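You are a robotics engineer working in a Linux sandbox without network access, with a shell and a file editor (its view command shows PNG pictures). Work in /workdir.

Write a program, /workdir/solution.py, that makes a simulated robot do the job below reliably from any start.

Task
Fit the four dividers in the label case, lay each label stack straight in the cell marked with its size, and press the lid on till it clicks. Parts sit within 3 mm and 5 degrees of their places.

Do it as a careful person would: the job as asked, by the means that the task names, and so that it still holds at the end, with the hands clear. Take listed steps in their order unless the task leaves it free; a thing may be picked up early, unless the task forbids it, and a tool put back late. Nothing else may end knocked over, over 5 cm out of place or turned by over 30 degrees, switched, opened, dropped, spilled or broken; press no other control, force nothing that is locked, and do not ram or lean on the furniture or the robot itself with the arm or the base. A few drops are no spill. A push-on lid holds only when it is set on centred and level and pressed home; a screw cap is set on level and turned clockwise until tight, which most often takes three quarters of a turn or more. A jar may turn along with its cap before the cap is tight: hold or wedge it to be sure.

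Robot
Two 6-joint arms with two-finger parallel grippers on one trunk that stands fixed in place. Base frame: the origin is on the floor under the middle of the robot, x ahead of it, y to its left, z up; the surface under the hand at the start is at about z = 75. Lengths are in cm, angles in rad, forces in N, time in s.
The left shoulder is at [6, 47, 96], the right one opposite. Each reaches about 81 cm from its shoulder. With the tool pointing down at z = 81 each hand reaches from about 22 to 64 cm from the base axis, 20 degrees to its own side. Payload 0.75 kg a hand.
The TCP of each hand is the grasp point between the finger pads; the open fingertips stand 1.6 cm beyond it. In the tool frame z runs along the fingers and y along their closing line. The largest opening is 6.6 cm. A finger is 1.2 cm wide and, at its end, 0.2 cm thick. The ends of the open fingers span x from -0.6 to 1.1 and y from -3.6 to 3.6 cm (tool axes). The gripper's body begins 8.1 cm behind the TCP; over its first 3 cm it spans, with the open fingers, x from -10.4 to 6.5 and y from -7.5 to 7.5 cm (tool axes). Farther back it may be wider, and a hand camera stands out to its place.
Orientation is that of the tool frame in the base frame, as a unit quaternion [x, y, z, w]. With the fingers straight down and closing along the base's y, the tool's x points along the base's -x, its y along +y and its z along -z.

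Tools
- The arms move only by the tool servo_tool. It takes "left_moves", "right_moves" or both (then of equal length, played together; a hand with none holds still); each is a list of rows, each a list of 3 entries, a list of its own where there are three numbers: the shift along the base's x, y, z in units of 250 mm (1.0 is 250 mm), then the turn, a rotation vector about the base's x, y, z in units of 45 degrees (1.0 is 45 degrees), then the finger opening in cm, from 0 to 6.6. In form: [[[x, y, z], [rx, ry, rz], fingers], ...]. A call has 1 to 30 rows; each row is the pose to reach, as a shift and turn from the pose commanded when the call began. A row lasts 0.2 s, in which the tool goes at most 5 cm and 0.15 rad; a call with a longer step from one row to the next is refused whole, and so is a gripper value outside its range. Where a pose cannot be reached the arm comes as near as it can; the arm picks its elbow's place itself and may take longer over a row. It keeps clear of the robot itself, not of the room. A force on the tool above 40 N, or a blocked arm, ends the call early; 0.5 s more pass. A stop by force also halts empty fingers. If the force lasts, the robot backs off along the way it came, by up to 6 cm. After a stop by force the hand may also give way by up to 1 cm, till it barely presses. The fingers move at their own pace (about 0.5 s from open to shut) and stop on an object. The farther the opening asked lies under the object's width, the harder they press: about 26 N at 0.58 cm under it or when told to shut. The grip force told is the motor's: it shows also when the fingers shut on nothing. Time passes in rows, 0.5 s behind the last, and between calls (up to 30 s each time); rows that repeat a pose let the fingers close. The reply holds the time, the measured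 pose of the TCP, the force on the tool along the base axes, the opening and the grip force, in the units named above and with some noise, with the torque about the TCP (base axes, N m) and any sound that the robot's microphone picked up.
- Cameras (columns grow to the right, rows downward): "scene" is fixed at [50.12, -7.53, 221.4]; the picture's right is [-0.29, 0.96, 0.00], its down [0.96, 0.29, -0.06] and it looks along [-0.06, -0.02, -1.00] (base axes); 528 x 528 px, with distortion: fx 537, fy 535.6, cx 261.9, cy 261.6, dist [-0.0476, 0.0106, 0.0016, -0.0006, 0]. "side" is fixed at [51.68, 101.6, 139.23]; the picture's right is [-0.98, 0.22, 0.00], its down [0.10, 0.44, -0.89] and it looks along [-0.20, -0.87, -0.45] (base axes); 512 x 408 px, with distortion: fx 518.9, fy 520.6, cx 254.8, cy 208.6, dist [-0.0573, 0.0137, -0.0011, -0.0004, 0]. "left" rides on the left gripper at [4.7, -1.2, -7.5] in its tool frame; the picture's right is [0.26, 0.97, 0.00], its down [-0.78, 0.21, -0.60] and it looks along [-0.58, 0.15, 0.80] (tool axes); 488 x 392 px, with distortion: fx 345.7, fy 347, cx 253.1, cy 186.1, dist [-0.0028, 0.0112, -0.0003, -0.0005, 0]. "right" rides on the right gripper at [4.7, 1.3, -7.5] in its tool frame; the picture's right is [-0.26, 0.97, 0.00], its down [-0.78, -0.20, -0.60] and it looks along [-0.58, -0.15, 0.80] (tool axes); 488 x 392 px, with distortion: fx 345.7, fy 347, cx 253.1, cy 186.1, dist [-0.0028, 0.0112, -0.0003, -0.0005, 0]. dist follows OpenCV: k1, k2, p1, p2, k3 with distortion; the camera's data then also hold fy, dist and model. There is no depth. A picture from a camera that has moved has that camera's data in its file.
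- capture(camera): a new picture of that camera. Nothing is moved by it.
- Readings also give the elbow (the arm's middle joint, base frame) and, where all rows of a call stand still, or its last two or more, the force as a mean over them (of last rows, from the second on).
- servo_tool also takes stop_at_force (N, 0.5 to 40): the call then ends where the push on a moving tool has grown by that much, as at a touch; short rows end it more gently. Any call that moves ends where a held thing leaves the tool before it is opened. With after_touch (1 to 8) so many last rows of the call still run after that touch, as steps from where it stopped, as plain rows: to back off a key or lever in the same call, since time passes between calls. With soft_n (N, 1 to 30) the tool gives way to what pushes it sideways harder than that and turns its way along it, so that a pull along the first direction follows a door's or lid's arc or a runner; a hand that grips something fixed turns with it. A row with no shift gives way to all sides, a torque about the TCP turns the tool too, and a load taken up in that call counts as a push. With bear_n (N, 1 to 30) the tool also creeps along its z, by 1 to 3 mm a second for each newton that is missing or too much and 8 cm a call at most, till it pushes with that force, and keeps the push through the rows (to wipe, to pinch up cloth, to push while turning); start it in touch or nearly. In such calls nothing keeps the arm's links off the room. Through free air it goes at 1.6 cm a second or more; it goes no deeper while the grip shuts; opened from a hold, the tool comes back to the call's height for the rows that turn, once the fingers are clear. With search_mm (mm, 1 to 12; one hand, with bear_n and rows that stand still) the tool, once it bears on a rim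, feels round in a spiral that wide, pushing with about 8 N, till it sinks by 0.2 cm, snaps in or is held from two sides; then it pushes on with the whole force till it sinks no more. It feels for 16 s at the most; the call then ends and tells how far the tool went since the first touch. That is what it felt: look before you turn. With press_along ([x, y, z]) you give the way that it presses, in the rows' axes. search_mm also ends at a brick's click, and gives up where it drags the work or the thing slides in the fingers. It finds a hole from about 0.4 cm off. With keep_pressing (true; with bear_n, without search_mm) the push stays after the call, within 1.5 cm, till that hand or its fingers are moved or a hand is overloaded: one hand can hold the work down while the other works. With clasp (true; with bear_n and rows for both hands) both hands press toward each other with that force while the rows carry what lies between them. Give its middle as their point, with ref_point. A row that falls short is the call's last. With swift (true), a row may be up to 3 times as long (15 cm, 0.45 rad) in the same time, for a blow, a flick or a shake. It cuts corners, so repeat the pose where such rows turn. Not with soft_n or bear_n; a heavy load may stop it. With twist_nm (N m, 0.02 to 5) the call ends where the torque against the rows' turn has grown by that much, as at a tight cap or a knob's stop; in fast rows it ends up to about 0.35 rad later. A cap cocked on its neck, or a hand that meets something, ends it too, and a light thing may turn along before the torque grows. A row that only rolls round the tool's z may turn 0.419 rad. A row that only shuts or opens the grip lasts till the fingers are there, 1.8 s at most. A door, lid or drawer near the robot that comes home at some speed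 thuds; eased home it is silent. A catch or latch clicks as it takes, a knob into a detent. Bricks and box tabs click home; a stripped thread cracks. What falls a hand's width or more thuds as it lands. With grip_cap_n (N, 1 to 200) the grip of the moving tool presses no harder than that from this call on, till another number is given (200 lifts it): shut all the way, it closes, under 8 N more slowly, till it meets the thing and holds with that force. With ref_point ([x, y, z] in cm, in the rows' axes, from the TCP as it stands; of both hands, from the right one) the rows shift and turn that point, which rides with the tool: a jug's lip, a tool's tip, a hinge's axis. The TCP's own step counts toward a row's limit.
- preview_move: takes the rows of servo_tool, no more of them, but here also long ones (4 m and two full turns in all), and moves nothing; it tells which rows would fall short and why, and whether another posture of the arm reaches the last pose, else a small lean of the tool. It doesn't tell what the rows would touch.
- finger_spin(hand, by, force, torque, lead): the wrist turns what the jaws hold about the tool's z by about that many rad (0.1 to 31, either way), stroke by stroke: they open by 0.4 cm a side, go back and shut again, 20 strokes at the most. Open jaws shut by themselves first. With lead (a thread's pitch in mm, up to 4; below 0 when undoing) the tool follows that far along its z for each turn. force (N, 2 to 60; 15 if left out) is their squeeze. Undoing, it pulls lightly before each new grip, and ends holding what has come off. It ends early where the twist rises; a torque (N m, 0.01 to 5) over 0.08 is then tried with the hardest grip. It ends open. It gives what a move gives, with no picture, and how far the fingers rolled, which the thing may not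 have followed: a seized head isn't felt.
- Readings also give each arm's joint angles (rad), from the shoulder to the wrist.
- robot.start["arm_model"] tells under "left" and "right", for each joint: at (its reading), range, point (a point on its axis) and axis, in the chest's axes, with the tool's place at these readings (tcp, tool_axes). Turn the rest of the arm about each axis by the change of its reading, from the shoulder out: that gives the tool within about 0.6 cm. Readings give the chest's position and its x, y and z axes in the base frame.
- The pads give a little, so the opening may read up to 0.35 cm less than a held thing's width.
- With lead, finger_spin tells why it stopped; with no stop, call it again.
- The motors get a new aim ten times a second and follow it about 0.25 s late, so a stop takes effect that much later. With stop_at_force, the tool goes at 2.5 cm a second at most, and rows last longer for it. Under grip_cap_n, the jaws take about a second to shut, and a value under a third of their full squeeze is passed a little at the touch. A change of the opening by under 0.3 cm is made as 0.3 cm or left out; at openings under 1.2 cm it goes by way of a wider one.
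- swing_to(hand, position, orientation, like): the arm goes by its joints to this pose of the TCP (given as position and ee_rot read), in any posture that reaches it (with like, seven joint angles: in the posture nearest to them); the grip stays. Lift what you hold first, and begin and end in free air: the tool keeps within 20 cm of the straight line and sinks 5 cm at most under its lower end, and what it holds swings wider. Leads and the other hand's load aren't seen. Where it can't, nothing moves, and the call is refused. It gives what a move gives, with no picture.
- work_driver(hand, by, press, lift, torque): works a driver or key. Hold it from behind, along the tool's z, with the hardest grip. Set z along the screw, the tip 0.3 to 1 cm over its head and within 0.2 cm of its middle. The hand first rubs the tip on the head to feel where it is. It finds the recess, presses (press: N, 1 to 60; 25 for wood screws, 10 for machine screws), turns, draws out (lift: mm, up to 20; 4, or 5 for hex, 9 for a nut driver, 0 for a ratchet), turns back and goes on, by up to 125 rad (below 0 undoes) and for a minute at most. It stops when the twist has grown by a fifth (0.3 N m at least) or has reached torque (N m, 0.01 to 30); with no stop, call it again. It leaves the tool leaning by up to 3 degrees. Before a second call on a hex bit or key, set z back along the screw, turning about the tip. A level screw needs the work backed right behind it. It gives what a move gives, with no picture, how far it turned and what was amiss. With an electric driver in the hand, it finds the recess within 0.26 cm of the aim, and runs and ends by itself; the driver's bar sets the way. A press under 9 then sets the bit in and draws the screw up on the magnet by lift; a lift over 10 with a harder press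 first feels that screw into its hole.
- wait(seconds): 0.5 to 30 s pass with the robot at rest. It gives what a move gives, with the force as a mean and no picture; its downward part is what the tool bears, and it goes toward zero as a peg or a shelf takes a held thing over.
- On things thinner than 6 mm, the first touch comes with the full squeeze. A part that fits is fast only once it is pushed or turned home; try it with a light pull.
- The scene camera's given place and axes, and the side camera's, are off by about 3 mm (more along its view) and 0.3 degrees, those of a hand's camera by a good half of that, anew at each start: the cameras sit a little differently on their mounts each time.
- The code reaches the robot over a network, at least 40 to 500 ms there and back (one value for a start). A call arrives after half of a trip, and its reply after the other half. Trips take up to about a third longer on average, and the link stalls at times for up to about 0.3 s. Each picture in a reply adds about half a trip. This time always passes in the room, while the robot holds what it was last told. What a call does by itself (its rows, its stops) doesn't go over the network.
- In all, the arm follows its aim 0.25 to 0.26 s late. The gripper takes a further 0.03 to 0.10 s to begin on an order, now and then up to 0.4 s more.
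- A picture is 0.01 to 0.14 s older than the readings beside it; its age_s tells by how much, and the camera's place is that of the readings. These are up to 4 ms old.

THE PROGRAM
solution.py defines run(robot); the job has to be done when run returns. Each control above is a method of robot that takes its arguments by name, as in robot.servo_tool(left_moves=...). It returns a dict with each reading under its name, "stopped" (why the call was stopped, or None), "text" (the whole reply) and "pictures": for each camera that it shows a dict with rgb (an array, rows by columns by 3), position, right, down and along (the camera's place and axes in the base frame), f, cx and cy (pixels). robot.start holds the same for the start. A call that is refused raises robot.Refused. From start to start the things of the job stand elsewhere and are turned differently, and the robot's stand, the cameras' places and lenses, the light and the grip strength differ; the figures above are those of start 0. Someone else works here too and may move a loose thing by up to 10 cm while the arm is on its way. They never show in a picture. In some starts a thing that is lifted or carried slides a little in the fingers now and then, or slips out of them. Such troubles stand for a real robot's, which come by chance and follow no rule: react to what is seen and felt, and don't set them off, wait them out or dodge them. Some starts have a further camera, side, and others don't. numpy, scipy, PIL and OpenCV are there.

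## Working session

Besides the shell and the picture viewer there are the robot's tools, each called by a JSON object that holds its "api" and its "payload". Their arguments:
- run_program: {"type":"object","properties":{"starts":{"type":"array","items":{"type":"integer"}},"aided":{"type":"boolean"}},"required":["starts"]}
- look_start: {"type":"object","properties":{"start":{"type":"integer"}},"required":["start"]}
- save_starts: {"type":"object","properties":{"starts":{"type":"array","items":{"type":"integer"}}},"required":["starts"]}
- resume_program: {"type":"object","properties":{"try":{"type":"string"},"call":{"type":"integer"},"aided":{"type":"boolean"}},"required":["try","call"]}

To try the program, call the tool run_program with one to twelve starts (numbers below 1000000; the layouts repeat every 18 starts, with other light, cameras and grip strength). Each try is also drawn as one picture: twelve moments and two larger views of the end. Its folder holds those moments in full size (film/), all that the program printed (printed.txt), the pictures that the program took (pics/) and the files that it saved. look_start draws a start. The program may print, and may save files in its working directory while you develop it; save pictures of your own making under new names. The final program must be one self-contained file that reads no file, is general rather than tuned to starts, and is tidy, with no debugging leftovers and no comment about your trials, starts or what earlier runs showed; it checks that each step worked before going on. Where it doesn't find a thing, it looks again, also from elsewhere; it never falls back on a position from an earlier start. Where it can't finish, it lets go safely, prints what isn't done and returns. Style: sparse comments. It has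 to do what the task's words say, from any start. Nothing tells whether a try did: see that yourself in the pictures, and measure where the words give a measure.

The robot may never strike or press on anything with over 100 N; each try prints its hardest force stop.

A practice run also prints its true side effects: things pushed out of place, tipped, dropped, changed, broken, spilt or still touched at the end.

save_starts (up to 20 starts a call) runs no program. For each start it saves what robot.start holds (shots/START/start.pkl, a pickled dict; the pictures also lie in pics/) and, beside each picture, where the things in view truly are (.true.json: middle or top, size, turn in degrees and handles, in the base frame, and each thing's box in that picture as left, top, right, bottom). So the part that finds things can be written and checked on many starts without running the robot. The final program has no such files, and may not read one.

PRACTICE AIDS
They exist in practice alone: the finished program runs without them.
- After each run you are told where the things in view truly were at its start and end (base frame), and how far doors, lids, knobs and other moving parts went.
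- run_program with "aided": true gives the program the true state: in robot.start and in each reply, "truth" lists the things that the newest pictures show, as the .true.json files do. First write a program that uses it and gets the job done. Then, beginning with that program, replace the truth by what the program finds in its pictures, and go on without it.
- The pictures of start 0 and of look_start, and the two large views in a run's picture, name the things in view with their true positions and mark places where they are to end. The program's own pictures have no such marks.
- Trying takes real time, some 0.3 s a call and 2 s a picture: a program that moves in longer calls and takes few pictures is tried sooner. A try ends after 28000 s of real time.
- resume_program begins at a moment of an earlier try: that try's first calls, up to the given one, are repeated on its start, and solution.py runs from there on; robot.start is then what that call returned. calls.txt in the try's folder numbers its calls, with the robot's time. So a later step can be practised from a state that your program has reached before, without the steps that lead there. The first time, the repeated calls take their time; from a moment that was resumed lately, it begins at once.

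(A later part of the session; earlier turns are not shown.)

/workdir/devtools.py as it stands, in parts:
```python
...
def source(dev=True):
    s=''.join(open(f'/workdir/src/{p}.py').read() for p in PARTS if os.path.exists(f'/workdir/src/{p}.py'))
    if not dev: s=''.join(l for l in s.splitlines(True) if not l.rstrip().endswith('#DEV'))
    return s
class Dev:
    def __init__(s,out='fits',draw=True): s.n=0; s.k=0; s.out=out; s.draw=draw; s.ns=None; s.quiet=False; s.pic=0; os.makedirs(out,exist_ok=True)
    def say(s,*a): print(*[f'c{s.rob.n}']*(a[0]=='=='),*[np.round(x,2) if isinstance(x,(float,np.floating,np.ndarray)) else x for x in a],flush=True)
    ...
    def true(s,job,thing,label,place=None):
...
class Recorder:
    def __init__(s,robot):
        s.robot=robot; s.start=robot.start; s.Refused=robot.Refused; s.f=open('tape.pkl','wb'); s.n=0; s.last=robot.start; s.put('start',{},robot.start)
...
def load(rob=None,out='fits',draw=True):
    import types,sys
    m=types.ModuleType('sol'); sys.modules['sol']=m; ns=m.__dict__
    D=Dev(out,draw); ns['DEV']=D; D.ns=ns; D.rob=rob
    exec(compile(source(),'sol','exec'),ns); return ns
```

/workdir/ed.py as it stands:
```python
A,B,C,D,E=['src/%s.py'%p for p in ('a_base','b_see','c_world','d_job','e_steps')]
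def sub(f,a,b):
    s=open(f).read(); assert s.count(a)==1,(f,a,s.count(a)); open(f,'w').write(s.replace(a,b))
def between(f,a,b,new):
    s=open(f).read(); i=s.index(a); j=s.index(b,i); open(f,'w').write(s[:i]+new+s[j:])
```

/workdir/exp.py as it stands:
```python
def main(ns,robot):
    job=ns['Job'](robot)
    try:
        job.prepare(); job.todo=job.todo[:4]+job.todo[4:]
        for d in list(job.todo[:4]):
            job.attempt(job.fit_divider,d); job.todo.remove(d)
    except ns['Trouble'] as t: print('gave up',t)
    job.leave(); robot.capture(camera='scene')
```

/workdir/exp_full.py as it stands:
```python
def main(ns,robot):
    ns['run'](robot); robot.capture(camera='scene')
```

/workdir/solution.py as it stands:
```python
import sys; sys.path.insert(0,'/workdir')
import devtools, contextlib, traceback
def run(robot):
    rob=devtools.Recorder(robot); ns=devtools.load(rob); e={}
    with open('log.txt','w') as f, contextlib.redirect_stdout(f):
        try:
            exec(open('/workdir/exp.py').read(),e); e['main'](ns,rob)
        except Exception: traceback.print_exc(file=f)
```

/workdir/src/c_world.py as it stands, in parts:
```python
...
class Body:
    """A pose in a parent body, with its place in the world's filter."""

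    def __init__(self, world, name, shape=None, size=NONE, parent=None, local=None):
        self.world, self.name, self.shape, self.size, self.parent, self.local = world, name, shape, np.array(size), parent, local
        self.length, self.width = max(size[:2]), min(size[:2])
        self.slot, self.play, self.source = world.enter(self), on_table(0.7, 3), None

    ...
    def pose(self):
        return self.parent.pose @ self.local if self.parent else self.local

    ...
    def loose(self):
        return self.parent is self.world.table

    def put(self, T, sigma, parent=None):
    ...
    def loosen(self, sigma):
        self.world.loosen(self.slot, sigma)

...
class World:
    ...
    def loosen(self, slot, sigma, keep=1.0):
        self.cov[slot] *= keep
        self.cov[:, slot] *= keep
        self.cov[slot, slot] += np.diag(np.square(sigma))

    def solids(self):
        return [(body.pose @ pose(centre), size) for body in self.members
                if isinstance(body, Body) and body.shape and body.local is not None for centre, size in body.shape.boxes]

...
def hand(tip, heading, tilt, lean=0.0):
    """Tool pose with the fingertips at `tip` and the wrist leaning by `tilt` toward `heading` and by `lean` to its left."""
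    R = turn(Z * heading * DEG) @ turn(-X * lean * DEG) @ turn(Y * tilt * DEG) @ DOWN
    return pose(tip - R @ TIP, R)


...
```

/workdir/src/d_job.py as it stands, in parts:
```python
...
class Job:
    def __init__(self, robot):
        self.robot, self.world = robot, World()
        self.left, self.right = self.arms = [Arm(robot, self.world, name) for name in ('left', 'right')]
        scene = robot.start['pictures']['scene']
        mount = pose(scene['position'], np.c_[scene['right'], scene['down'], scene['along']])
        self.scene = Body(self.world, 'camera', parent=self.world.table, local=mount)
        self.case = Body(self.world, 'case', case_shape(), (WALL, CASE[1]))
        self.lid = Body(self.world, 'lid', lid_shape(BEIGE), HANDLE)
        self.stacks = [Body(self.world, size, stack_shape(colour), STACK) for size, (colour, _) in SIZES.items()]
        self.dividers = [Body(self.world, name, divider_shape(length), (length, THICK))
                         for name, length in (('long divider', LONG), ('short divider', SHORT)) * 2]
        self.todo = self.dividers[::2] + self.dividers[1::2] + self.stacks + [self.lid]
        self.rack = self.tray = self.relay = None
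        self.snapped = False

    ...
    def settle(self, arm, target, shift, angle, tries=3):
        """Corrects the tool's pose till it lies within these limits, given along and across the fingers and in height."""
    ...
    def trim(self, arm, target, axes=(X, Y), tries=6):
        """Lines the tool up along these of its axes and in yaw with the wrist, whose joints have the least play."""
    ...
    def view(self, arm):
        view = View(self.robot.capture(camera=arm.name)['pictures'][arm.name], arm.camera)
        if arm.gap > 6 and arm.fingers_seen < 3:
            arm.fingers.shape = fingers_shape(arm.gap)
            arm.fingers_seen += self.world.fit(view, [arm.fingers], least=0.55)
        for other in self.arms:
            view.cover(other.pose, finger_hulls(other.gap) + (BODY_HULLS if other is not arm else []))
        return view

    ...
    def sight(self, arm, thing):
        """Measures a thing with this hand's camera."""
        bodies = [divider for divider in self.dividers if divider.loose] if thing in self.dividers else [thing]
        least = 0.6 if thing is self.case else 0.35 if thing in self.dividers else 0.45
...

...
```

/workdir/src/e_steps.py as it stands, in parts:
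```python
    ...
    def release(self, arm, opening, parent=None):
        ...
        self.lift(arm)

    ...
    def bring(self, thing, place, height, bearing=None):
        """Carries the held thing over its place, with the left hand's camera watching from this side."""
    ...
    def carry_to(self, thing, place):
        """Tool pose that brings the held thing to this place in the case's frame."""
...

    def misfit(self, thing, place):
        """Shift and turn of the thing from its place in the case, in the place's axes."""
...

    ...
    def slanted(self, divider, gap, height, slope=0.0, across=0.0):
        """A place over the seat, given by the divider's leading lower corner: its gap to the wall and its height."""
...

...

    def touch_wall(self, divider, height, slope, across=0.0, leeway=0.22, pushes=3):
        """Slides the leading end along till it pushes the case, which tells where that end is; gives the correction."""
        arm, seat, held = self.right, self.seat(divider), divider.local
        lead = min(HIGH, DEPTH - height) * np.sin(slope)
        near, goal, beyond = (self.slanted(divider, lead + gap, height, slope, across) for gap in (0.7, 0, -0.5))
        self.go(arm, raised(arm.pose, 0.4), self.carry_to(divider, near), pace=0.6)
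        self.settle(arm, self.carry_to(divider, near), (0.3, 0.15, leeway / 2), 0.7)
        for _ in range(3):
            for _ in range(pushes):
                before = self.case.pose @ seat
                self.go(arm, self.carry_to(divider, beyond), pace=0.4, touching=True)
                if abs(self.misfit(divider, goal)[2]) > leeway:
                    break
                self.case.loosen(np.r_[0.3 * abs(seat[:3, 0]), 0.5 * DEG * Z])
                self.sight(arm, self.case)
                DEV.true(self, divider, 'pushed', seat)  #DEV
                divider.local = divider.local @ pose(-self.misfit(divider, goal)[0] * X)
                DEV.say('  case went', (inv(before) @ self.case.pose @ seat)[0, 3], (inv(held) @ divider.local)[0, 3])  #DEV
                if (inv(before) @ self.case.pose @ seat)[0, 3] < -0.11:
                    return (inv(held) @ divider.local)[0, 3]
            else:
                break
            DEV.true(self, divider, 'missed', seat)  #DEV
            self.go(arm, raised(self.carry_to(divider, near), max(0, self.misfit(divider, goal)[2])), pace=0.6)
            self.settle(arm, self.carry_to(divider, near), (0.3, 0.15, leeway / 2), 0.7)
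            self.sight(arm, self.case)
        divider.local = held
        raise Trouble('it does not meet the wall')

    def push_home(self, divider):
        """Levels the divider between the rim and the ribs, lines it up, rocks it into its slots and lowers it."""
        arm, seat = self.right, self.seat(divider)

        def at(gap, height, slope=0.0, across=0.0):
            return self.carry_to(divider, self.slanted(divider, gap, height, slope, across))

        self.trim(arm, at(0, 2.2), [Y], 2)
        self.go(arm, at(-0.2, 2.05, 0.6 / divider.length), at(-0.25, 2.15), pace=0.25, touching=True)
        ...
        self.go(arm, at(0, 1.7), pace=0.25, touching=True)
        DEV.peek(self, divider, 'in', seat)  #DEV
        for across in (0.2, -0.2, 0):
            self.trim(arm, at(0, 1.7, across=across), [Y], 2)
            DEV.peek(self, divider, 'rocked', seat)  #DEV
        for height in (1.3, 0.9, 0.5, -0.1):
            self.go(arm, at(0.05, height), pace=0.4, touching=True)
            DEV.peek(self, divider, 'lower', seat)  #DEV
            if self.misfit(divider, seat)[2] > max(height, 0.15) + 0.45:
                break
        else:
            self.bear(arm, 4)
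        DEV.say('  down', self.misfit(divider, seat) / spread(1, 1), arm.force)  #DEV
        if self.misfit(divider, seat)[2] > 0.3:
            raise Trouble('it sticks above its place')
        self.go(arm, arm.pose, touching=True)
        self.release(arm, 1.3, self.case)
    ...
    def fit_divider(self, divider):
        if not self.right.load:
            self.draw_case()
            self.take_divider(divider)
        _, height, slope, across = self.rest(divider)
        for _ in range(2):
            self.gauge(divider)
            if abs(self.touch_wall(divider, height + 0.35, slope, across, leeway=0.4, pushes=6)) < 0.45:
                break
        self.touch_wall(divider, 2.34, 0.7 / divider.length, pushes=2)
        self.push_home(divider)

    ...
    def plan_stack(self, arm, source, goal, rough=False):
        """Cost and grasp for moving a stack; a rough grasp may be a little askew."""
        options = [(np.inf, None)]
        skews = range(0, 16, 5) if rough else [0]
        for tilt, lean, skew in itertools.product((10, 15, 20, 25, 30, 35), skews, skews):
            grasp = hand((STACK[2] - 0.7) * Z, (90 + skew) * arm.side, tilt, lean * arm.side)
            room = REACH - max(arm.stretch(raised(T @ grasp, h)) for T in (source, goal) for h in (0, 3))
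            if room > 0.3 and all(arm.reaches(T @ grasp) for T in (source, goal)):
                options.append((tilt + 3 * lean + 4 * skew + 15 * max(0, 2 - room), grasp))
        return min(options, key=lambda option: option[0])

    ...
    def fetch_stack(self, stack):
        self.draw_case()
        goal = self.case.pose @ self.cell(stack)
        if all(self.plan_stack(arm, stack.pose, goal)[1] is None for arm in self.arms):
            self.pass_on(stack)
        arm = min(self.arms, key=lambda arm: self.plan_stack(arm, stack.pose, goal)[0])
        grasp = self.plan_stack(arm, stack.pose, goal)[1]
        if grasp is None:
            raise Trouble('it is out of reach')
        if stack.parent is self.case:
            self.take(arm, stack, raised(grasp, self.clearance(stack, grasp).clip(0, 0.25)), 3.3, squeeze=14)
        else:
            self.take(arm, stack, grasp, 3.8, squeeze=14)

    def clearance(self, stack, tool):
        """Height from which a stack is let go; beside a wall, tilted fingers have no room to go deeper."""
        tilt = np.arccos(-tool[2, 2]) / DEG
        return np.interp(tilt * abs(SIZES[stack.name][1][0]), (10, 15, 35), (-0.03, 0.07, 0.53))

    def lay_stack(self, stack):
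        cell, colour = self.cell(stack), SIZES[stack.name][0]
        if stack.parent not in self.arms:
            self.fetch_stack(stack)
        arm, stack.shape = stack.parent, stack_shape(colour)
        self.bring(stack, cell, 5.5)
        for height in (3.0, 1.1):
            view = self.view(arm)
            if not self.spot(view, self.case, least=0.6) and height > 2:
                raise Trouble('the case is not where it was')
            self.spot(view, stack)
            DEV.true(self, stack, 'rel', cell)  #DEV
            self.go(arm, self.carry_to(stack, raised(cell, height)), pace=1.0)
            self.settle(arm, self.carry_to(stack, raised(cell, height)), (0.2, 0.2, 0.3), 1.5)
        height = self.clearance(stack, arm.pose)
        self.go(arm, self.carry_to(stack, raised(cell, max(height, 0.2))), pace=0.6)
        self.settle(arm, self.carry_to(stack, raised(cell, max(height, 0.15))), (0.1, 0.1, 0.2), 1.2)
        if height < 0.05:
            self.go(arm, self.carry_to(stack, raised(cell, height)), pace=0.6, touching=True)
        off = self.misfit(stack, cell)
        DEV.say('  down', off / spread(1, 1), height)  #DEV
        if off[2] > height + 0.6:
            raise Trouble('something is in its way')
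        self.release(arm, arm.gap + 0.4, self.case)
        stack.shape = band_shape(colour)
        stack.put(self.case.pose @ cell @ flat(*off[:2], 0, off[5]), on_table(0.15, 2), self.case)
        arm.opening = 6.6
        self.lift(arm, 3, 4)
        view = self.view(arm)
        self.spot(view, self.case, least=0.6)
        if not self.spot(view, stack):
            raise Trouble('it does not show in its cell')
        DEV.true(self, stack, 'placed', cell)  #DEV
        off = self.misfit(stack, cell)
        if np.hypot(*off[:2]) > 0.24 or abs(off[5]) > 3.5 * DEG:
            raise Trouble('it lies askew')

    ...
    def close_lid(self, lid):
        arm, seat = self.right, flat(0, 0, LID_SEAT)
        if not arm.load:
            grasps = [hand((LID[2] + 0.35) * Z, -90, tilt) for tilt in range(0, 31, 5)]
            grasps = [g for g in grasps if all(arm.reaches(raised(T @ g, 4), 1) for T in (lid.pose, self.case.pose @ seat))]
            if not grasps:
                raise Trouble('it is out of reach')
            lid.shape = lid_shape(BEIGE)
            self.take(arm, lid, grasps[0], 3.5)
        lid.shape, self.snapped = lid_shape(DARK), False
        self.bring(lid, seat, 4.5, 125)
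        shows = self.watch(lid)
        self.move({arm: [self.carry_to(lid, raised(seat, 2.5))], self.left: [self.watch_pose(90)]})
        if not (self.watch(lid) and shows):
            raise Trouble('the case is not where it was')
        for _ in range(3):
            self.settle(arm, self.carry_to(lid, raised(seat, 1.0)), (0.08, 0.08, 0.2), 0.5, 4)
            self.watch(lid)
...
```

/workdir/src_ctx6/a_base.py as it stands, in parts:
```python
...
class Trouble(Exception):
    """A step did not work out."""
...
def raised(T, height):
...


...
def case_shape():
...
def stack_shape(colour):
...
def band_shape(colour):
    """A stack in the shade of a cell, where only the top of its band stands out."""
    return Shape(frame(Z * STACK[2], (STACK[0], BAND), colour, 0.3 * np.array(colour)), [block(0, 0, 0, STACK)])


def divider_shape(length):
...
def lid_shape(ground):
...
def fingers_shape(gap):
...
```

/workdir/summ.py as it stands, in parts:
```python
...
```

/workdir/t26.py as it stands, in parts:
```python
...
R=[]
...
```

```bash
cd /workdir && python - <<'E'
from ed import *
sub(C,'''    def __init__(self, world, name, shape=None, size=NONE, parent=None, local=None):
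        self.world, self.name, self.shape, self.size, self.parent, self.local = world, name, shape, np.array(size), parent, local
        self.length, self.width = max(size[:2]), min(size[:2])
''','''    def __init__(self, world, name, shapes=(), size=NONE, parent=None, local=None):
        self.world, self.name, self.shapes, self.parent, self.local = world, name, shapes, parent, local
        self.size, self.length, self.width = np.array(size), max(size[:2]), min(size[:2])
''')
sub(C,'''        return self.parent is self.world.table
''','''        return self.parent in (None, self.world.table)

    @property
    def shape(self):
        """A second shape tells how the thing looks in a hand or in the case."""
        return self.shapes[0 if self.loose else -1]
''')
sub(C,'isinstance(body, Body) and body.shape and body.local','isinstance(body, Body) and body.shapes and body.local')
between(D,"        self.case = Body(","        self.todo =",'''        self.case = Body(self.world, 'case', [case_shape()], (WALL, CASE[1]))
        self.lid = Body(self.world, 'lid', [lid_shape(BEIGE), lid_shape(DARK)], HANDLE)
        self.stacks = [Body(self.world, size, [stack_shape(colour), band_shape(colour)], STACK)
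                       for size, (colour, _) in SIZES.items()]
        self.dividers = [Body(self.world, name, [divider_shape(length)], (length, THICK))
                         for name, length in (('long divider', LONG), ('short divider', SHORT)) * 2]
''')
sub(D,'arm.fingers.shape = fingers_shape(arm.gap)','arm.fingers.shapes = [fingers_shape(arm.gap)]')
sub(A,'"""A stack in the shade of a cell, where only the top of its band stands out."""','"""A stack in a hand or a cell, where only the top of its band stands out."""')
sub(E,'''            lid.shape = lid_shape(BEIGE)
''','')
sub(E,'lid.shape, self.snapped = lid_shape(DARK), False','self.snapped = False')
sub(E,"grasp = hand((STACK[2] - 0.7) * Z, (90","grasp = hand((STACK[2] - 0.75 + 0.49 * np.sin(tilt * DEG)) * Z, (90")
between(E,'    def clearance','        self.bring(stack, cell','''    def clearance(self, stack, tool):
        """How much higher tilted fingers must stay in a cell beside a wall."""
        return 0.016 * max(0, np.arccos(-tool[2, 2]) / DEG - 15) * abs(SIZES[stack.name][1][0])

    def lay_stack(self, stack):
        if stack.parent not in self.arms:
            self.fetch_stack(stack)
        arm, cell = stack.parent, self.cell(stack)
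''')
sub(E,'self.clearance(stack, grasp).clip(0, 0.25))','min(self.clearance(stack, grasp), 0.25))')
between(E,'        height = self.clearance(stack, arm.pose)','        off = self.misfit(stack, cell)\n        DEV.say','''        height = 0.12 + self.clearance(stack, arm.pose)
        low = self.carry_to(stack, raised(cell, height))
        self.go(arm, raised(low, 0.08), pace=0.6)
        self.settle(arm, low, (0.3, 0.3, 0.14), 1.5, 2)
        self.trim(arm, low, tries=4)
''')
sub(E,'''        self.release(arm, arm.gap + 0.4, self.case)
        stack.shape = band_shape(colour)
''','''        self.release(arm, arm.gap + (0.4 if cell[0, 3] else 0.8), self.case)
''')
sub(E,'np.hypot(*off[:2]) > 0.24','np.hypot(*off[:2]) > 0.22')
E
cp exp_full.py exp.py; python -c "
import devtools; ns=devtools.load(None,'/tmp/fits')"
```

```text
(no output)
```

{"api": "run_program", "payload": {"starts": [131,196,262,282,301,323], "aided": true}}

```text
start 131: the program ran to its end; ended at 605 s after 484 calls; force stops 0; side effects: none; picture: runs/019_start131/film.png
truly, at the start (base frame, cm): label case middle [50.5, -6.0, 76.5], turned -90.0 degrees; long divider middle [51.2, -20.6, 76.4], turned -1.0 degrees; short divider middle [51.2, -24.1, 76.4], turned -1.0 degrees; long divider middle [51.1, -27.6, 76.4], turned -1.0 degrees; short divider middle [51.1, -31.1, 76.4], turned -1.0 degrees; label stack middle [50.3, 10.4, 76.5], turned -88.0 degrees; label stack middle [44.8, 27.0, 76.5], turned -95.0 degrees; label stack middle [56.7, 18.6, 76.5], turned -94.0 degrees; label stack middle [44.2, 10.8, 76.5], turned -98.0 degrees; label stack middle [57.0, 26.7, 76.5], turned -85.0 degrees; label stack middle [56.4, 10.3, 76.5], turned -96.0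 degrees; label stack middle [50.9, 26.8, 76.5], turned -85.0 degrees; label stack middle [44.5, 18.7, 76.5], turned -87.0 degrees; label stack middle [50.6, 18.7, 76.5], turned -92.0 degrees; case lid middle [50.9, -44.7, 77.0], turned -91.0 degrees; label stack tray middle [50.6, 18.7, 75.6], turned -92.0 degrees
truly, at the end (base frame, cm): label case middle [43.0, -5.8, 76.5], turned -91.0 degrees; long divider middle [45.6, -5.9, 76.4], turned -91.0 degrees; short divider middle [43.1, -2.8, 76.4], turned -1.0 degrees; long divider middle [40.5, -5.8, 76.4], turned -91.0 degrees; short divider middle [43.0, -8.9, 76.4], turned -1.0 degrees; label stack middle [48.1, 0.2, 76.5], turned -91.0 degrees; label stack middle [48.0, -5.8, 76.5], turned -91.0 degrees; label stack middle [48.0, -11.9, 76.5], turned -91.0 degrees; label stack middle [43.0, 0.2, 76.5], turned -91.0 degrees; label stack middle [43.0, -5.9, 76.5], turned -91.0 degrees; label stack middle [42.9, -12.0, 76.5], turned -91.0 degrees; label stack middle [37.8, 0.3, 76.5], turned -91.0 degrees; label stack middle [37.8, -5.8, 76.5], turned -91.0 degrees; label stack middle [37.7, -12.0, 76.5], turned -91.0 degrees; case lid middle [43.0, -5.8, 79.0], turned -91.0 degrees

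start 196: the program ran to its end; ended at 888 s after 576 calls; force stops 0; side effects: none; picture: runs/019_start196/film.png
truly, at the start (base frame, cm): label case middle [53.3, -11.3, 76.5], turned -91.0 degrees; long divider middle [52.7, -26.2, 76.4], turned 0.0 degrees; short divider middle [52.7, -29.7, 76.4], turned 0.0 degrees; long divider middle [52.7, -33.2, 76.4], turned 0.0 degrees; short divider middle [52.7, -36.7, 76.4], turned 0.0 degrees; label stack middle [55.1, 6.1, 76.5], turned -90.0 degrees; label stack middle [50.4, 22.9, 76.5], turned -98.0 degrees; label stack middle [61.9, 14.0, 76.5], turned -96.0 degrees; label stack middle [49.0, 6.8, 76.5], turned -101.0 degrees; label stack middle [62.5, 22.0, 76.5], turned -88.0 degrees; label stack middle [61.2, 5.6, 76.5], turned -98.0 degrees; label stack middle [56.4, 22.4, 76.5], turned -88.0 degrees; label stack middle [49.7, 14.6, 76.5], turned -90.0 degrees; label stack middle [55.8, 14.3, 76.5], turned -95.0 degrees; case lid middle [52.7, -50.3, 77.0], turned -90.0 degrees; label stack tray middle [55.8, 14.3, 75.6], turned -95.0 degrees
truly, at the end (base frame, cm): label case middle [47.4, -10.6, 76.5], turned -98.0 degrees; long divider middle [50.0, -11.0, 76.4], turned -98.0 degrees; short divider middle [47.9, -7.6, 76.4], turned -8.0 degrees; long divider middle [44.9, -10.3, 76.4], turned -98.0 degrees; short divider middle [47.1, -13.6, 76.4], turned -8.0 degrees; label stack middle [53.3, -5.2, 76.5], turned -98.0 degrees; label stack middle [52.5, -11.5, 76.5], turned -98.0 degrees; label stack middle [51.7, -17.3, 76.5], turned -98.0 degrees; label stack middle [48.2, -4.6, 76.5], turned -98.0 degrees; label stack middle [47.4, -10.6, 76.5], turned -98.0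 degrees; label stack middle [46.7, -16.6, 76.5], turned -98.0 degrees; label stack middle [43.3, -3.9, 76.5], turned -98.0 degrees; label stack middle [42.5, -10.0, 76.5], turned -98.0 degrees; label stack middle [41.6, -16.0, 76.5], turned -98.0 degrees; case lid middle [47.4, -10.6, 79.0], turned -98.0 degrees

start 262: the program ran to its end; ended at 724 s after 463 calls; force stops 0; side effects: none; picture: runs/019_start262/film.png
truly, at the start (base frame, cm): label case middle [45.4, -16.1, 76.5], turned -89.0 degrees; long divider middle [46.1, -32.0, 76.4], turned -1.0 degrees; short divider middle [46.1, -35.5, 76.4], turned -1.0 degrees; long divider middle [46.0, -39.0, 76.4], turned -1.0 degrees; short divider middle [45.9, -42.5, 76.4], turned -1.0 degrees; label stack middle [41.7, 1.7, 76.5], turned -86.0 degrees; label stack middle [35.7, 18.1, 76.5], turned -93.0 degrees; label stack middle [47.8, 10.1, 76.5], turned -92.0 degrees; label stack middle [35.6, 1.9, 76.5], turned -97.0 degrees; label stack middle [47.9, 18.2, 76.5], turned -83.0 degrees; label stack middle [47.8, 1.8, 76.5], turned -94.0 degrees; label stack middle [41.8, 18.1, 76.5], turned -84.0 degrees; label stack middle [35.6, 9.8, 76.5], turned -86.0 degrees; label stack middle [41.7, 10.0, 76.5], turned -90.0 degrees; case lid middle [45.6, -56.1, 77.0], turned -91.0 degrees; label stack tray middle [41.7, 10.0, 75.6], turned -90.0 degrees
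truly, at the end (base frame, cm): label case middle [43.6, -16.4, 76.5], turned -91.0 degrees; long divider middle [46.1, -16.4, 76.4], turned -92.0 degrees; short divider middle [43.7, -13.3, 76.4], turned -2.0 degrees; long divider middle [41.0, -16.3, 76.4], turned -92.0 degrees; short divider middle [43.5, -19.4, 76.4], turned -2.0 degrees; label stack middle [48.7, -10.5, 76.5], turned -92.0 degrees; label stack middle [48.7, -16.3, 76.5], turned -92.0 degrees; label stack middle [48.4, -22.5, 76.5], turned -92.0 degrees; label stack middle [43.7, -10.3, 76.5], turned -92.0 degrees; label stack middle [43.6, -16.4, 76.5], turned -91.0 degrees; label stack middle [43.4, -22.4, 76.5], turned -92.0 degrees; label stack middle [38.7, -10.2, 76.5], turned -92.0 degrees; label stack middle [38.4, -16.2, 76.5], turned -92.0 degrees; label stack middle [38.2, -22.4, 76.5], turned -92.0 degrees; case lid middle [43.6, -16.4, 79.0], turned -92.0 degrees; label stack tray middle [41.7, 10.0, 75.6], turned -90.0 degrees

start 282: the program ran to its end; ended at 607 s after 439 calls; force stops 0; side effects: none; picture: runs/019_start282/film.png
truly, at the start (base frame, cm): label case middle [41.6, -11.7, 76.5], turned -88.0 degrees; long divider middle [39.5, -27.2, 76.4], turned 1.0 degrees; short divider middle [39.6, -30.7, 76.4], turned 1.0 degrees; long divider middle [39.6, -34.2, 76.4], turned 1.0 degrees; short divider middle [39.6, -37.7, 76.4], turned 1.0 degrees; label stack middle [40.4, 4.9, 76.5], turned -85.0 degrees; label stack middle [34.1, 21.1, 76.5], turned -92.0 degrees; label stack middle [46.4, 13.3, 76.5], turned -91.0 degrees; label stack middle [34.3, 5.0, 76.5], turned -96.0 degrees; label stack middle [46.3, 21.5, 76.5], turned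 -82.0 degrees; label stack middle [46.5, 5.0, 76.5], turned -93.0 degrees; label stack middle [40.2, 21.2, 76.5], turned -83.0 degrees; label stack middle [34.2, 12.9, 76.5], turned -85.0 degrees; label stack middle [40.3, 13.1, 76.5], turned -89.0 degrees; case lid middle [39.8, -51.3, 77.0], turned -89.0 degrees; label stack tray middle [40.3, 13.1, 75.6], turned -89.0 degrees
truly, at the end (base frame, cm): label case middle [40.4, -11.4, 76.5], turned -92.0 degrees; long divider middle [43.0, -11.5, 76.4], turned -92.0 degrees; short divider middle [40.6, -8.3, 76.4], turned -2.0 degrees; long divider middle [37.9, -11.3, 76.4], turned -92.0 degrees; short divider middle [40.3, -14.4, 76.4], turned -2.0 degrees; label stack middle [45.7, -5.5, 76.5], turned -92.0 degrees; label stack middle [45.5, -11.6, 76.5], turned -92.0 degrees; label stack middle [45.1, -17.6, 76.5], turned -92.0 degrees; label stack middle [40.6, -5.3, 76.5], turned -93.0 degrees; label stack middle [40.4, -11.3, 76.5], turned -93.0 degrees; label stack middle [40.2, -17.5, 76.5], turned -93.0 degrees; label stack middle [35.5, -5.1, 76.5], turned -92.0 degrees; label stack middle [35.4, -11.3, 76.5], turned -91.0 degrees; label stack middle [35.1, -17.3, 76.5], turned -93.0 degrees; case lid middle [40.4, -11.4, 79.0], turned -92.0 degrees; label stack tray middle [40.3, 13.1, 75.6], turned -89.0 degrees

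start 301: the program ran to its end; ended at 743 s after 423 calls; force stops 0; side effects: none; picture: runs/019_start301/film.png
truly, at the start (base frame, cm): label case middle [37.9, -6.8, 76.5], turned -96.0 degrees; long divider middle [37.6, -23.1, 76.4], turned 2.0 degrees; short divider middle [37.7, -26.6, 76.4], turned 2.0 degrees; long divider middle [37.8, -30.1, 76.4], turned 2.0 degrees; short divider middle [37.9, -33.5, 76.4], turned 2.0 degrees; label stack middle [37.2, 11.7, 76.5], turned -85.0 degrees; label stack middle [30.9, 28.0, 76.5], turned -92.0 degrees; label stack middle [43.2, 20.2, 76.5], turned -91.0 degrees; label stack middle [31.1, 11.8, 76.5], turned -96.0 degrees; label stack middle [43.1, 28.3, 76.5], turned -82.0 degrees; label stack middle [43.3, 11.9, 76.5], turned -93.0 degrees; label stack middle [37.0, 28.1, 76.5], turned -83.0 degrees; label stack middle [31.0, 19.7, 76.5], turned -84.0 degrees; label stack middle [37.1, 20.0, 76.5], turned -89.0 degrees; case lid middle [38.4, -47.1, 77.0], turned -88.0 degrees; label stack tray middle [37.1, 20.0, 75.6], turned -89.0 degrees
truly, at the end (base frame, cm): label case middle [36.9, -6.7, 76.5], turned -98.0 degrees; long divider middle [39.4, -7.0, 76.4], turned -98.0 degrees; short divider middle [37.2, -3.6, 76.4], turned -8.0 degrees; long divider middle [34.3, -6.3, 76.4], turned -98.0 degrees; short divider middle [36.5, -9.7, 76.4], turned -8.0 degrees; label stack middle [42.7, -1.3, 76.5], turned -98.0 degrees; label stack middle [41.9, -7.3, 76.5], turned -97.0 degrees; label stack middle [41.0, -13.4, 76.5], turned -98.0 degrees; label stack middle [37.6, -0.7, 76.5], turned -97.0 degrees; label stack middle [36.8, -6.7, 76.5], turned -97.0 degrees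; label stack middle [36.0, -12.7, 76.5], turned -98.0 degrees; label stack middle [32.6, 0.0, 76.5], turned -98.0 degrees; label stack middle [31.7, -6.0, 76.5], turned -98.0 degrees; label stack middle [30.9, -11.9, 76.5], turned -98.0 degrees; case lid middle [36.9, -6.7, 79.0], turned -98.0 degrees; label stack tray middle [37.1, 20.0, 75.6], turned -89.0 degrees

start 323: the program ran to its end; ended at 528 s after 418 calls; force stops 0; side effects: none; picture: runs/019_start323/film.png
truly, at the start (base frame, cm): label case middle [45.5, -21.4, 76.5], turned -93.0 degrees; long divider middle [46.3, -38.2, 76.4], turned -7.0 degrees; short divider middle [45.8, -41.7, 76.4], turned -7.0 degrees; long divider middle [45.4, -45.2, 76.4], turned -7.0 degrees; short divider middle [44.9, -48.7, 76.4], turned -7.0 degrees; label stack middle [44.0, -3.4, 76.5], turned -89.0 degrees; label stack middle [38.9, 13.2, 76.5], turned -97.0 degrees; label stack middle [50.6, 4.6, 76.5], turned -95.0 degrees; label stack middle [37.9, -2.9, 76.5], turned -100.0 degrees; label stack middle [51.1, 12.7, 76.5], turned -87.0 degrees; label stack middle [50.1, -3.8, 76.5], turned -97.0 degrees; label stack middle [45.0, 12.9, 76.5], turned -87.0 degrees; label stack middle [38.4, 5.0, 76.5], turned -89.0 degrees; label stack middle [44.5, 4.8, 76.5], turned -94.0 degrees; case lid middle [43.2, -62.2, 77.0], turned -97.0 degrees; label stack tray middle [44.5, 4.8, 75.6], turned -94.0 degrees
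truly, at the end (base frame, cm): label case middle [44.2, -21.3, 76.5], turned -95.0 degrees; long divider middle [46.7, -21.5, 76.4], turned -95.0 degrees; short divider middle [44.4, -18.2, 76.4], turned -5.0 degrees; long divider middle [41.6, -21.1, 76.4], turned -95.0 degrees; short divider middle [43.9, -24.3, 76.4], turned -5.0 degrees; label stack middle [49.7, -15.7, 76.5], turned -95.0 degrees; label stack middle [49.2, -21.6, 76.5], turned -95.0 degrees; label stack middle [48.6, -27.8, 76.5], turned -95.0 degrees; label stack middle [44.7, -15.2, 76.5], turned -95.0 degrees; label stack middle [44.1, -21.3, 76.5], turned -95.0 degrees; label stack middle [43.6, -27.4, 76.5], turned -95.0 degrees; label stack middle [39.6, -14.8, 76.5], turned -95.0 degrees; label stack middle [39.0, -20.9, 76.5], turned -95.0 degrees; label stack middle [38.6, -26.9, 76.5], turned -95.0 degrees; case lid middle [44.2, -21.3, 79.0], turned -95.0 degrees; label stack tray middle [44.5, 4.8, 75.6], turned -94.0 degrees
```

```bash
cd /workdir; python summ.py 019; python t26.py 019; grep -h "FAIL" runs/019_*/log.txt | awk '{print $3}' | sort | uniq -c
```

```text
## runs/019_start131 ['t605', 'c483'] fits 141 FAIL 1
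    c8 == long divider 0 draw 6.0
    c107 == short divider 0 missed
    c107 == short divider 0 missed
    c321 == L 0 | L: it lies askew
    XL:0.10/0 S:0.01/0 5XL:0.01/0 6XL:0.21/0 XXXL:0.01/-1 L:0.32/1 L:0.11/0 M:0.10/0 4XL:0.14/0 XXL:0.10/0 lid:0.00/0
## runs/019_start196 ['t887', 'c575'] fits 153 FAIL 0
    c8 == long divider 0 draw 3.0
    c66 == long divider 0 | long divider: it sticks above its place
    c178 == short divider 0 missed
    c178 == short divider 0 | short divider: it sticks above its place
    XL:0.08/0 S:0.12/1 5XL:0.12/0 6XL:0.03/0 XXXL:0.15/0 L:0.05/0 M:0.11/0 4XL:0.05/0 XXL:0.10/0 lid:0.00/0
## runs/019_start262 ['t723', 'c462'] fits 138 FAIL 3
    c194 == S 0 | S: it lies askew
    c284 == 6XL 0 | 6XL: the 6XL is not where it was
    XL:0.01/0 S:0.31/0 S:0.16/0 5XL:0.08/0 XXXL:0.15/0 6XL:0.08/0 L:0.17/0 M:0.18/0 4XL:0.13/-1 XXL:0.10/0 lid:0.00/-1
## runs/019_start282 ['t607', 'c438'] fits 130 FAIL 4
    c386 == XXL 0 | XXL: the case is not where it was
    XL:0.09/0 S:0.14/0 5XL:0.19/1 6XL:0.21/0 XXXL:0.11/0 L:0.09/1 M:0.07/1 4XL:0.04/0 XXL:0.10/-1 lid:0.00/0
## runs/019_start301 ['t742', 'c422'] fits 129 FAIL 0
    c190 == S 0 | S: it lies askew
    XL:0.15/0 S:0.35/1 S:0.10/0 5XL:0.05/0 6XL:0.03/0 XXXL:0.06/0 L:0.12/-1 M:0.12/1 4XL:0.05/0 XXL:0.10/1 lid:0.00/0
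## runs/019_start323 ['t528', 'c417'] fits 127 FAIL 2
    c193 == S 0 | S: the S is not where it was
    XL:0.10/0 S:0.12/0 5XL:0.05/0 6XL:0.03/0 XXXL:0.08/-1 L:0.17/-1 M:0.09/0 4XL:0.05/0 XXL:0.10/0 lid:0.00/0
runs/019_start282 6XL rel err [ 0.04 -0.13] down [ 0.06 -0.04  0.1 ] h 0.12 placed est [ 0.09 -0.05] true [ 0.12 -0.17]
runs/019_start131 6XL rel err [-0.09 -0.07] down [ 0.1  -0.16  0.53] h 0.45 placed est [ 0.01 -0.16] true [-0.09 -0.19]
runs/019_start131 L rel err [-0.05 -0.24] down [-0.03 -0.06  0.21] h 0.45 placed est [-0.12 -0.3 ] true [-0.09 -0.31]
runs/019_start262 S rel err [-0.02  0.01] down [-0.04  0.06  0.09] h 0.12 placed est [-0.22  0.02] true [-0.31 -0.03]
runs/019_start301 S rel err [-0.01 -0.03] down [-0.01  0.    0.4 ] h 0.2 placed est [-0.24  0.05] true [-0.32  0.13]
57 
 relerr(2) down(2) release(2) true(2) checkerr(2) relz h
[-0.02 -0.03  0.   -0.01 -0.01  0.01 -0.03 -0.02  0.02  0.01 -0.07  0.22]
[0.05 0.07 0.05 0.05 0.1  0.07 0.08 0.09 0.05 0.05 0.07 0.14]
      2 6XL
      2 S
      5 case
      1 finge
```

```bash
cd /workdir && grep -l "left the fingers" runs/*/log.txt; awk '/^c66 /,/sticks/' runs/019_start196/log.txt | cut -c1-150 | grep -v " l n" | tail -42;  awk '/^c178 /,/sticks/' runs/019_start196/log.txt | cut -c1-150 | grep -v " l n" | tail -36
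```

```text
runs/011_start196/log.txt
runs/011_start301/log.txt
  t136 c70 r n20 [ 53.  -29.5  83.4] err [ 1.9  0.8 -1.2] [-2.1  1.7  1. ] F [1. 1. 1.] g 6.6  
  fit21 r short+long +short n323 share 0.73 rms 0.27 sur 2 hue 1.00 
  t138 c72 r n6 [ 52.8 -33.7  79.9] err [-1.2 -1.1 -0.9] [-0.   0.3 -0.3] F [ 8.  2. -3.] g 6.6  
  pick true-est [0.01 0.32]
  t140 c73 r n2 [ 52.8 -33.6  79.2] err [-1.   0.5  1.2] [ 0.  -0.1  0. ] F [1. 0. 2.] g 2.05  
  t142 c74 r n4 [ 53.  -33.5  77.7] err [1.2 1.  2.1] [ 0.2 -0.6  0.1] F [-2. -0.  1.] g 2.05  
  t142 c75 r n1 [ 52.9 -33.6  77.5] err [0.  0.2 0.2] [ 0.1 -0.  -0. ] F [-3. -0.  2.] g 2.05  
  t144 c76 r n1 [ 52.9 -33.6  77.5] err [0. 0. 0.] [0. 0. 0.] F [1. 1. 3.] g 0.22  
  t146 c77 r n5 [ 52.7 -33.8  80.1] err [-2.1 -2.  -4.4] [-0.3  0.7 -0.1] F [ 0. -0. -3.] g 0.22  
  t151 c78 r n20 [ 48.2 -14.2  83.6] err [ 0.9 -1.1 -0.3] [-2.9  1.   0.3] F [ 2.  1. -2.] g 0.22  
  fit22 r case n181 share 0.99 rms 0.16 sur 1 hue 1.00 
  held [  1.69   1.     6.09  -1.02 -12.02   0.32] true [1.48 1.03 4.1 ] 0 12
  t153 c80 r n6 [ 48.3 -14.3  80.1] err [ 0.9 -1.3  2.1] [ 0.2 -0.3 -0.2] F [1. 1. 2.] g 0.22  
  t155 c81 r n3 [ 48.1 -14.   79. ] err [-0.5  1.2  1. ] [ 0.  -0.1 -0.1] F [-5. -4.  3.] g 0.22  
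  t157 c83 r n1 [ 48.2 -14.   79. ] err [0.  0.2 0.2] [-0. -0. -0.] F [-4. -3.  4.] g 0.22  
  fit23 r case n96 share 1.00 rms 0.22 sur 0 hue 1.00 
  rest [-0.11 -0.03  0.09  0.08  0.19 -0.05]
  gauged [ 1.33  0.97  1.38  0.08 -9.01 -0.04] true [1.18 1.01 0.  ] 0 9
  t159 c85 r n4 [ 48.1 -13.4  79.4] err [-0.9  1.3  0. ] [-0.   0.  -0.2] F [-5. -4.  1.] g 0.22  
  t161 c86 r n4 [ 48.5 -12.6  79.3] err [ 1.9 -2.5 -1.1] [-0.  -0.  -0.1] F [-5. -5.  0.] g 0.22  
  fit24 r case n102 share 1.00 rms 0.14 sur 2 hue 1.00 
  pushed [ 0.18  1.18  1.64  0.03 -9.06  0.41] true [-0.03  1.15  0.2 ] 0 9
  case went -0.29 -0.01
  t164 c88 r n7 [ 47.4 -13.3  80.2] err [ 1.2 -0.7 -1.4] [-0.4 -0.  -0.1] F [ 6.  5. -3.] g 0.22  
  t165 c89 r n1 [ 47.3 -13.2  80.2] err [ 0.3  0.3 -0.9] [-0.   0.1  0.1] F [ 4.  3. -2.] g 0.22  
  t167 c90 r n5 [ 47.3 -12.2  80.4] err [ 0.2 -1.4  0.7] [ 0.1  0.  -0.3] F [-4. -5.  1.] g 0.22  
  fit25 r case n103 share 1.00 rms 0.16 sur 2 hue 1.00 
  pushed [-0.03  0.05  2.76  0.01 -2.26  0.36] true [-0.03  0.04  2.4 ] 0 2
  case went -0.36 -0.02
    trim 1 [-0.06] 0.15
  t172 c94 r n6 [ 47.3 -12.1  79.8] err [ 0.3 -0.8  0.3] [ 0.3  0.1 -0.4] F [ 6.  5. -3.] g 0.22  
  fit26 r case n101 share 1.00 rms 0.16 sur 2 hue 0.98 
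  level [-0.06 -0.01  2.18 -0.11  0.24 -0.15] true [-0.02 -0.06  2.1 ] 0 0
    trim 0 [-0.01] 0.15
  t174 c96 r n4 [ 47.3 -12.1  79.5] err [ 0.2 -0.   1.7] [ 0.5 -0.2  0.1] F [-1. -2.  2.] g 0.22  
    trim 1 [-0.07] 0.22
    trim 1 [0.06] -0.11
    trim 1 [-0.02] 0.02
  t180 c101 r n2 [ 47.4 -12.   79.3] err [0.5 1.6 3.7] [ 0.3 -0.6 -0. ] F [-0.  1.  1.] g 0.22  
  t182 c102 r n3 [ 47.4 -12.   79. ] err [0.8 1.7 4.7] [ 0.3 -0.6 -0.2] F [-2. -0.  2.] g 0.22  
  down [-0.19  0.09  1.37  0.53  0.33 -0.2 ] [-1.7 -0.3  2.3]
long divider: it sticks above its place
  t321 c193 r n1 [ 50.7 -12.9  79.7] err [0.5 0.5 0.3] [ 0.1 -0.1  0. ] F [1. 1. 6.] g 0.22  
  fit42 r case n125 share 1.00 rms 0.20 sur 1 hue 1.00 
  rest [ 0.11  0.17  0.05  0.35 -0.82 -0.04]
  gauged [ 1.65  1.17  2.26  0.35 -3.37 -0.03] true [1.57 1.18 1.8 ] 0 3
  t323 c195 r n5 [ 49.7 -12.9  79.9] err [ 0.2  0.9 -1.9] [ 0.4 -0.   0.1] F [ 4.  5. -3.] g 0.22  
  t325 c196 r n4 [ 48.5 -12.9  80.2] err [ 0.8 -0.5  1. ] [-0.2 -0.3 -0.4] F [ 5.  4. -2.] g 0.22  
  fit43 r case n133 share 0.99 rms 0.28 sur 3 hue 1.00 
  pushed [-0.01  0.97  2.68 -0.2  -3.63  0.01] true [-0.12  0.93  2.2 ] 0 4
  case went -0.43 -0.03
  t328 c198 r n5 [ 49.1 -14.3  79.9] err [-0.3 -3.3 -3.1] [-0.2  0.1 -0.3] F [2. 2. 0.] g 0.22  
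  t329 c199 r n2 [ 49.1 -13.7  80.4] err [-0.8  2.9  2.3] [-0.2  0.   0.1] F [-0.  0. -2.] g 0.22  
  t330 c200 r n2 [ 49.3 -13.9  80.4] err [1.2 0.8 2.3] [ 0.4 -0.1  0.1] F [ 3.  4. -3.] g 0.22  
  t331 c201 r n2 [ 49.  -14.   80.2] err [-1.3 -0.1  0.2] [-0.2 -0.1  0. ] F [-1. -1.  1.] g 0.22  
  t333 c202 r n5 [ 48.1 -13.8  80.4] err [1.7 0.5 2.5] [ 0.1 -0.2 -0.1] F [ 5.  4. -2.] g 0.22  
  missed [-0.38  0.06  2.94  0.12 -2.88 -0.15] true [-0.09  0.12  2.6 ] 1 3
  t335 c203 r n4 [ 49.3 -14.   80.7] err [1.4 0.1 2.2] [ 0.1 -0.3 -0.1] F [-5. -4.  0.] g 0.22  
  t336 c204 r n2 [ 49.  -14.1  80. ] err [-1.3 -1.3 -1.5] [-0.3  0.3 -0.2] F [-3. -3.  1.] g 0.22  
  t337 c205 r n2 [ 49.3 -13.8  80.3] err [1.2 1.5 1. ] [ 0.1 -0.1  0. ] F [-1.  0. -0.] g 0.22  
  t338 c206 r n2 [ 49.2 -13.9  80.1] err [-0.   0.7 -0.6] [-0.  -0.1  0.3] F [ 5.  4. -1.] g 0.22  
  fit44 r case n138 share 0.99 rms 0.23 sur 17 hue 0.98 
  t341 c208 r n5 [ 47.8 -13.9  80.3] err [ 0.2 -0.3  1.3] [ 0.1 -0.3  0.1] F [ 6.  5. -3.] g 0.22  
  fit45 r case n140 share 0.96 rms 0.25 sur 5 hue 0.99 
  pushed [-0.05  0.07  2.83  0.1  -2.9   0.85] true [-0.08  0.02  2.5 ] 1 3
  case went -0.44 0.0
    trim 1 [0.03] -0.35
  t345 c211 r n6 [ 47.6 -14.   79.8] err [-0.5 -0.6  0.9] [-0.  -0.2 -0. ] F [-4. -3.  1.] g 0.22  
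  fit46 r case n118 share 1.00 rms 0.27 sur 4 hue 1.00 
  level [-0.03 -0.04  2.26 -0.   -0.21  0.38] true [-0.02 -0.08  2.2 ] 1 0
    trim 1 [0.01] -0.05
  t348 c214 r n3 [ 47.6 -13.8  79.5] err [0.3 0.6 3. ] [ 0.4 -0.2  0.1] F [-2. -2.  1.] g 0.22  
    trim 1 [0.05] 0.17
    trim 1 [-0.01] -0.05
    trim 1 [-0.11] -0.06
  t356 c221 r n2 [ 47.8 -13.7  79.3] err [1.3 1.7 4.8] [ 0.5 -0.6  0.1] F [-0. -1.  2.] g 0.22  
  down [ 0.13  0.21  1.78  0.53 -0.51  0.12] [-0.5 -0.9  2.2]
short divider: it sticks above its place
```

```bash
cd /workdir && for s in 196 301; do grep -B14 -A6 "left the fingers" runs/011_start$s/log.txt | cut -c1-170 | head -48; echo ======; done
```

```text
  fit206 l case n445 share 0.92 rms 0.35 sur 1 
  fit207 l long  n76 share 0.42 rms 0.62 sur 2 FAIL
  fit208 l long  n97 share 0.40 rms 0.64 sur 11 FAIL
  rel [ 0.05 -0.38  5.05 -0.79  0.33  0.64] true [ 4.4  -0.31 -0.07] 1 11
  t497 c370 r n2 [ 48.6 -25.3  78.8] err [ 3.9  6.9 12.8] [ 1.  -0.9  0.7] F [-8. -4. 21.] g 0.22  
  fit209 r case n89 share 0.65 rms 0.18 sur 29 
  fit210 l case n448 share 0.53 rms 0.44 sur 14 FAIL
  fit211 l case n438 share 0.91 rms 0.34 sur 1 
  fit212 l long  n103 share 0.41 rms 0.59 sur 15 FAIL
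  fit213 l long  n103 share 0.43 rms 0.56 sur 11 FAIL
  rel [ 0.09 -0.47  4.89  0.95 -2.03 -0.76] true [ 4.36 -0.28 -0.07] 1 11
  t500 c373 r n1 [ 49.4 -25.1  78.8] err [ 3.4  4.8 13.1] [ 0.7 -1.2 -0.1] F [-12.  -5.  28.] g 0.22  
  t501 c374 r n1 [ 49.5 -25.1  78.7] err [ 3.8  5.  12.3] [ 0.7 -1.3  0.1] F [-8. -2. 34.] g 0.22  
  t502 c375 r n1 [ 49.3 -25.4  77.1] err [ 1.7  2.3 -3.5] [ 0.1 -0.6  0.2] F [-2.  1. 26.] g 0.0  
long divider: it left the fingers
  (trouble at call 375 )
c375 == long divider 2
  t503 c376 r n1 [ 49.3 -25.4  77.1] err [0. 0. 0.] [0. 0. 0.] F [-2. -0. 25.] g 0.64  
  t505 c377 r n5 [ 48.5 -26.1  78.7] err [ -7.5  -6.7 -24. ] [-1.5  2.2  0.1] F [ 4.  2. -2.] g 0.4  
  t512 c378 l n30 [ 12.2  21.9 101.1] err [ 2.1 -3.8 13.5] [ 2.9  0.3 -0.2] F [ 1. -3.  0.] g 6.6  
  t512 c378 r n18 [ 12.3 -22.3 100.3] err [3.  0.2 6. ] [ 0.  -0.7 -0.1] F [1. 4. 0.] g 0.4  
======
  t702 c390 r n4 [37.5 -3.8 78.7] err [4.1 1.5 8.5] [ 0.7 -0.7 -0.4] F [-6. -8. 19.] g 0.21  
  t705 c391 r n6 [37.6 -3.7 78.6] err [ 5.5  3.7 11.7] [ 1.2 -0.6 -0.4] F [-2. -3. 24.] g 0.22  
  fit259 r case n79 share 0.47 rms 0.32 sur 12 FAIL
  fit260 r case n81 share 1.00 rms 0.21 sur 1 
  fit261 l case n390 share 0.84 rms 0.38 sur 0 
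  fit262 l long  n58 share 0.10 rms 0.49 sur 0 FAIL
  fit263 l long  n70 share 0.34 rms 0.62 sur 10 FAIL
  rel [0.02 0.21 3.4  0.46 1.26 0.08] true [ 0.54  0.29 -0.07] 0 9
  t708 c394 r n1 [37.9 -3.2 78.7] err [ 4.3  4.  12.3] [ 1.4 -0.7 -0.1] F [-5. -8. 20.] g 0.21  
  t710 c395 r n1 [37.9 -3.2 78.7] err [ 4.3  4.1 12.3] [ 1.2 -0.8 -0.3] F [-1. -3. 26.] g 0.21  
  t711 c396 r n1 [37.9 -3.2 78.7] err [ 4.5  4.4 12.1] [ 1.2 -1.  -0.2] F [-2. -5. 33.] g 0.22  
  t712 c397 r n1 [37.9 -3.2 78.7] err [ 4.5  4.7 12.1] [ 1.3 -0.9 -0.2] F [-3. -5. 33.] g 0.21  
  entry [-0.51  0.4   3.4   0.79  1.37 -0.23]
  t715 c398 r n6 [37.8 -3.3 77.2] err [3.6 3.9 9.3] [ 1.  -0.5 -0.2] F [-2. -3.  6.] g 0.07 stopped in row 6 (right hand): the force on the tool passed its limit at 40 N 
long divider: it left the fingers
  (trouble at call 398 )
c398 == long divider 1
  t716 c399 r n1 [37.8 -3.3 77.2] err [0. 0. 0.] [0. 0. 0.] F [-1. -1.  1.] g 0.55  
  t718 c400 r n5 [38.1 -3.1 81.7] err [2.8 2.9 4.5] [ 0.3 -0.4  0. ] F [ 0.  1. -3.] g 0.55  
  t725 c401 l n30 [ 12.2  22.1 100.7] err [ 1.6 -2.1  9.5] [2.1 0.5 0.1] F [ 1. -4.  1.] g 6.59  
  t725 c401 r n14 [ 12.4 -22.2 100.9] err [ 3.9  0.7 11.4] [ 0.9 -1.  -0. ] F [ 1.  3. -1.] g 0.55  
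======
```

```bash
cd /workdir && python - <<'E'
from ed import *
between(E,'    def touch_wall','    def push_home','''    def touch_wall(self, divider, height, slope, across, leeway, reach):
        """Slides the leading end along till it pushes the case, which tells where that end is; gives the correction."""
        arm, seat, held = self.right, self.seat(divider), divider.local
        lead = min(HIGH, DEPTH - height) * np.sin(slope)
        near, goal, beyond = (self.slanted(divider, lead + gap, height, slope, across) for gap in (0.7, 0, -0.5))

        def back_off(way):
            self.go(arm, way, self.carry_to(divider, near), pace=0.6)
            self.settle(arm, self.carry_to(divider, near), (0.3, 0.15, leeway / 2), 0.7)

        back_off(raised(arm.pose, 0.4))
        for _ in range(8):
            before = self.case.pose @ seat
            self.go(arm, self.carry_to(divider, beyond), pace=0.4, touching=True)
            high = self.misfit(divider, goal)[2]
            if abs(high) > leeway:
                DEV.true(self, divider, 'missed', seat)  #DEV
                back_off(raised(self.carry_to(divider, near), max(0, high)))
                self.sight(arm, self.case)
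                continue
            self.case.loosen(np.r_[0.3 * abs(seat[:3, 0]), 0.5 * DEG * Z])
            self.sight(arm, self.case)
            DEV.true(self, divider, 'pushed', seat)  #DEV
            divider.local = divider.local @ pose(-self.misfit(divider, goal)[0] * X)
            correction, pushed = (inv(held) @ divider.local)[0, 3], (inv(self.case.pose @ seat) @ before)[0, 3]
            DEV.say('  case went', -pushed, correction)  #DEV
            if pushed > 0.11:
                return correction
            if correction > reach:
                break
        divider.local = held
        raise Trouble('it does not meet the wall')

''')
sub(E,'slope, across, leeway=0.4, pushes=6)','slope, across, leeway=0.4, reach=2.0)')
sub(E,'0.7 / divider.length, pushes=2)','0.7 / divider.length, 0, leeway=0.22, reach=0.6)')
sub(E,'> max(height, 0.15) + 0.45:','> min(height + 0.9, 1.75):')
sub(E,'np.hypot(*off[:2]) > 0.22','np.hypot(*off[:2]) > 0.21')
E
cat > build.py <<'E'
import devtools,sys
open(sys.argv[1],'w').write(devtools.source(dev=False))
E
cp solution.py wrapper.py; python build.py final.py; wc -l final.py; python -m pyflakes final.py 2>&1 | head; awk 'length>130' final.py | wc -l; awk '{print length}' final.py | sort -n | tail -3; grep -n "DEV" final.py
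```

```text
1316 final.py
python3.13: No module named pyflakes
3
133
134
137
```

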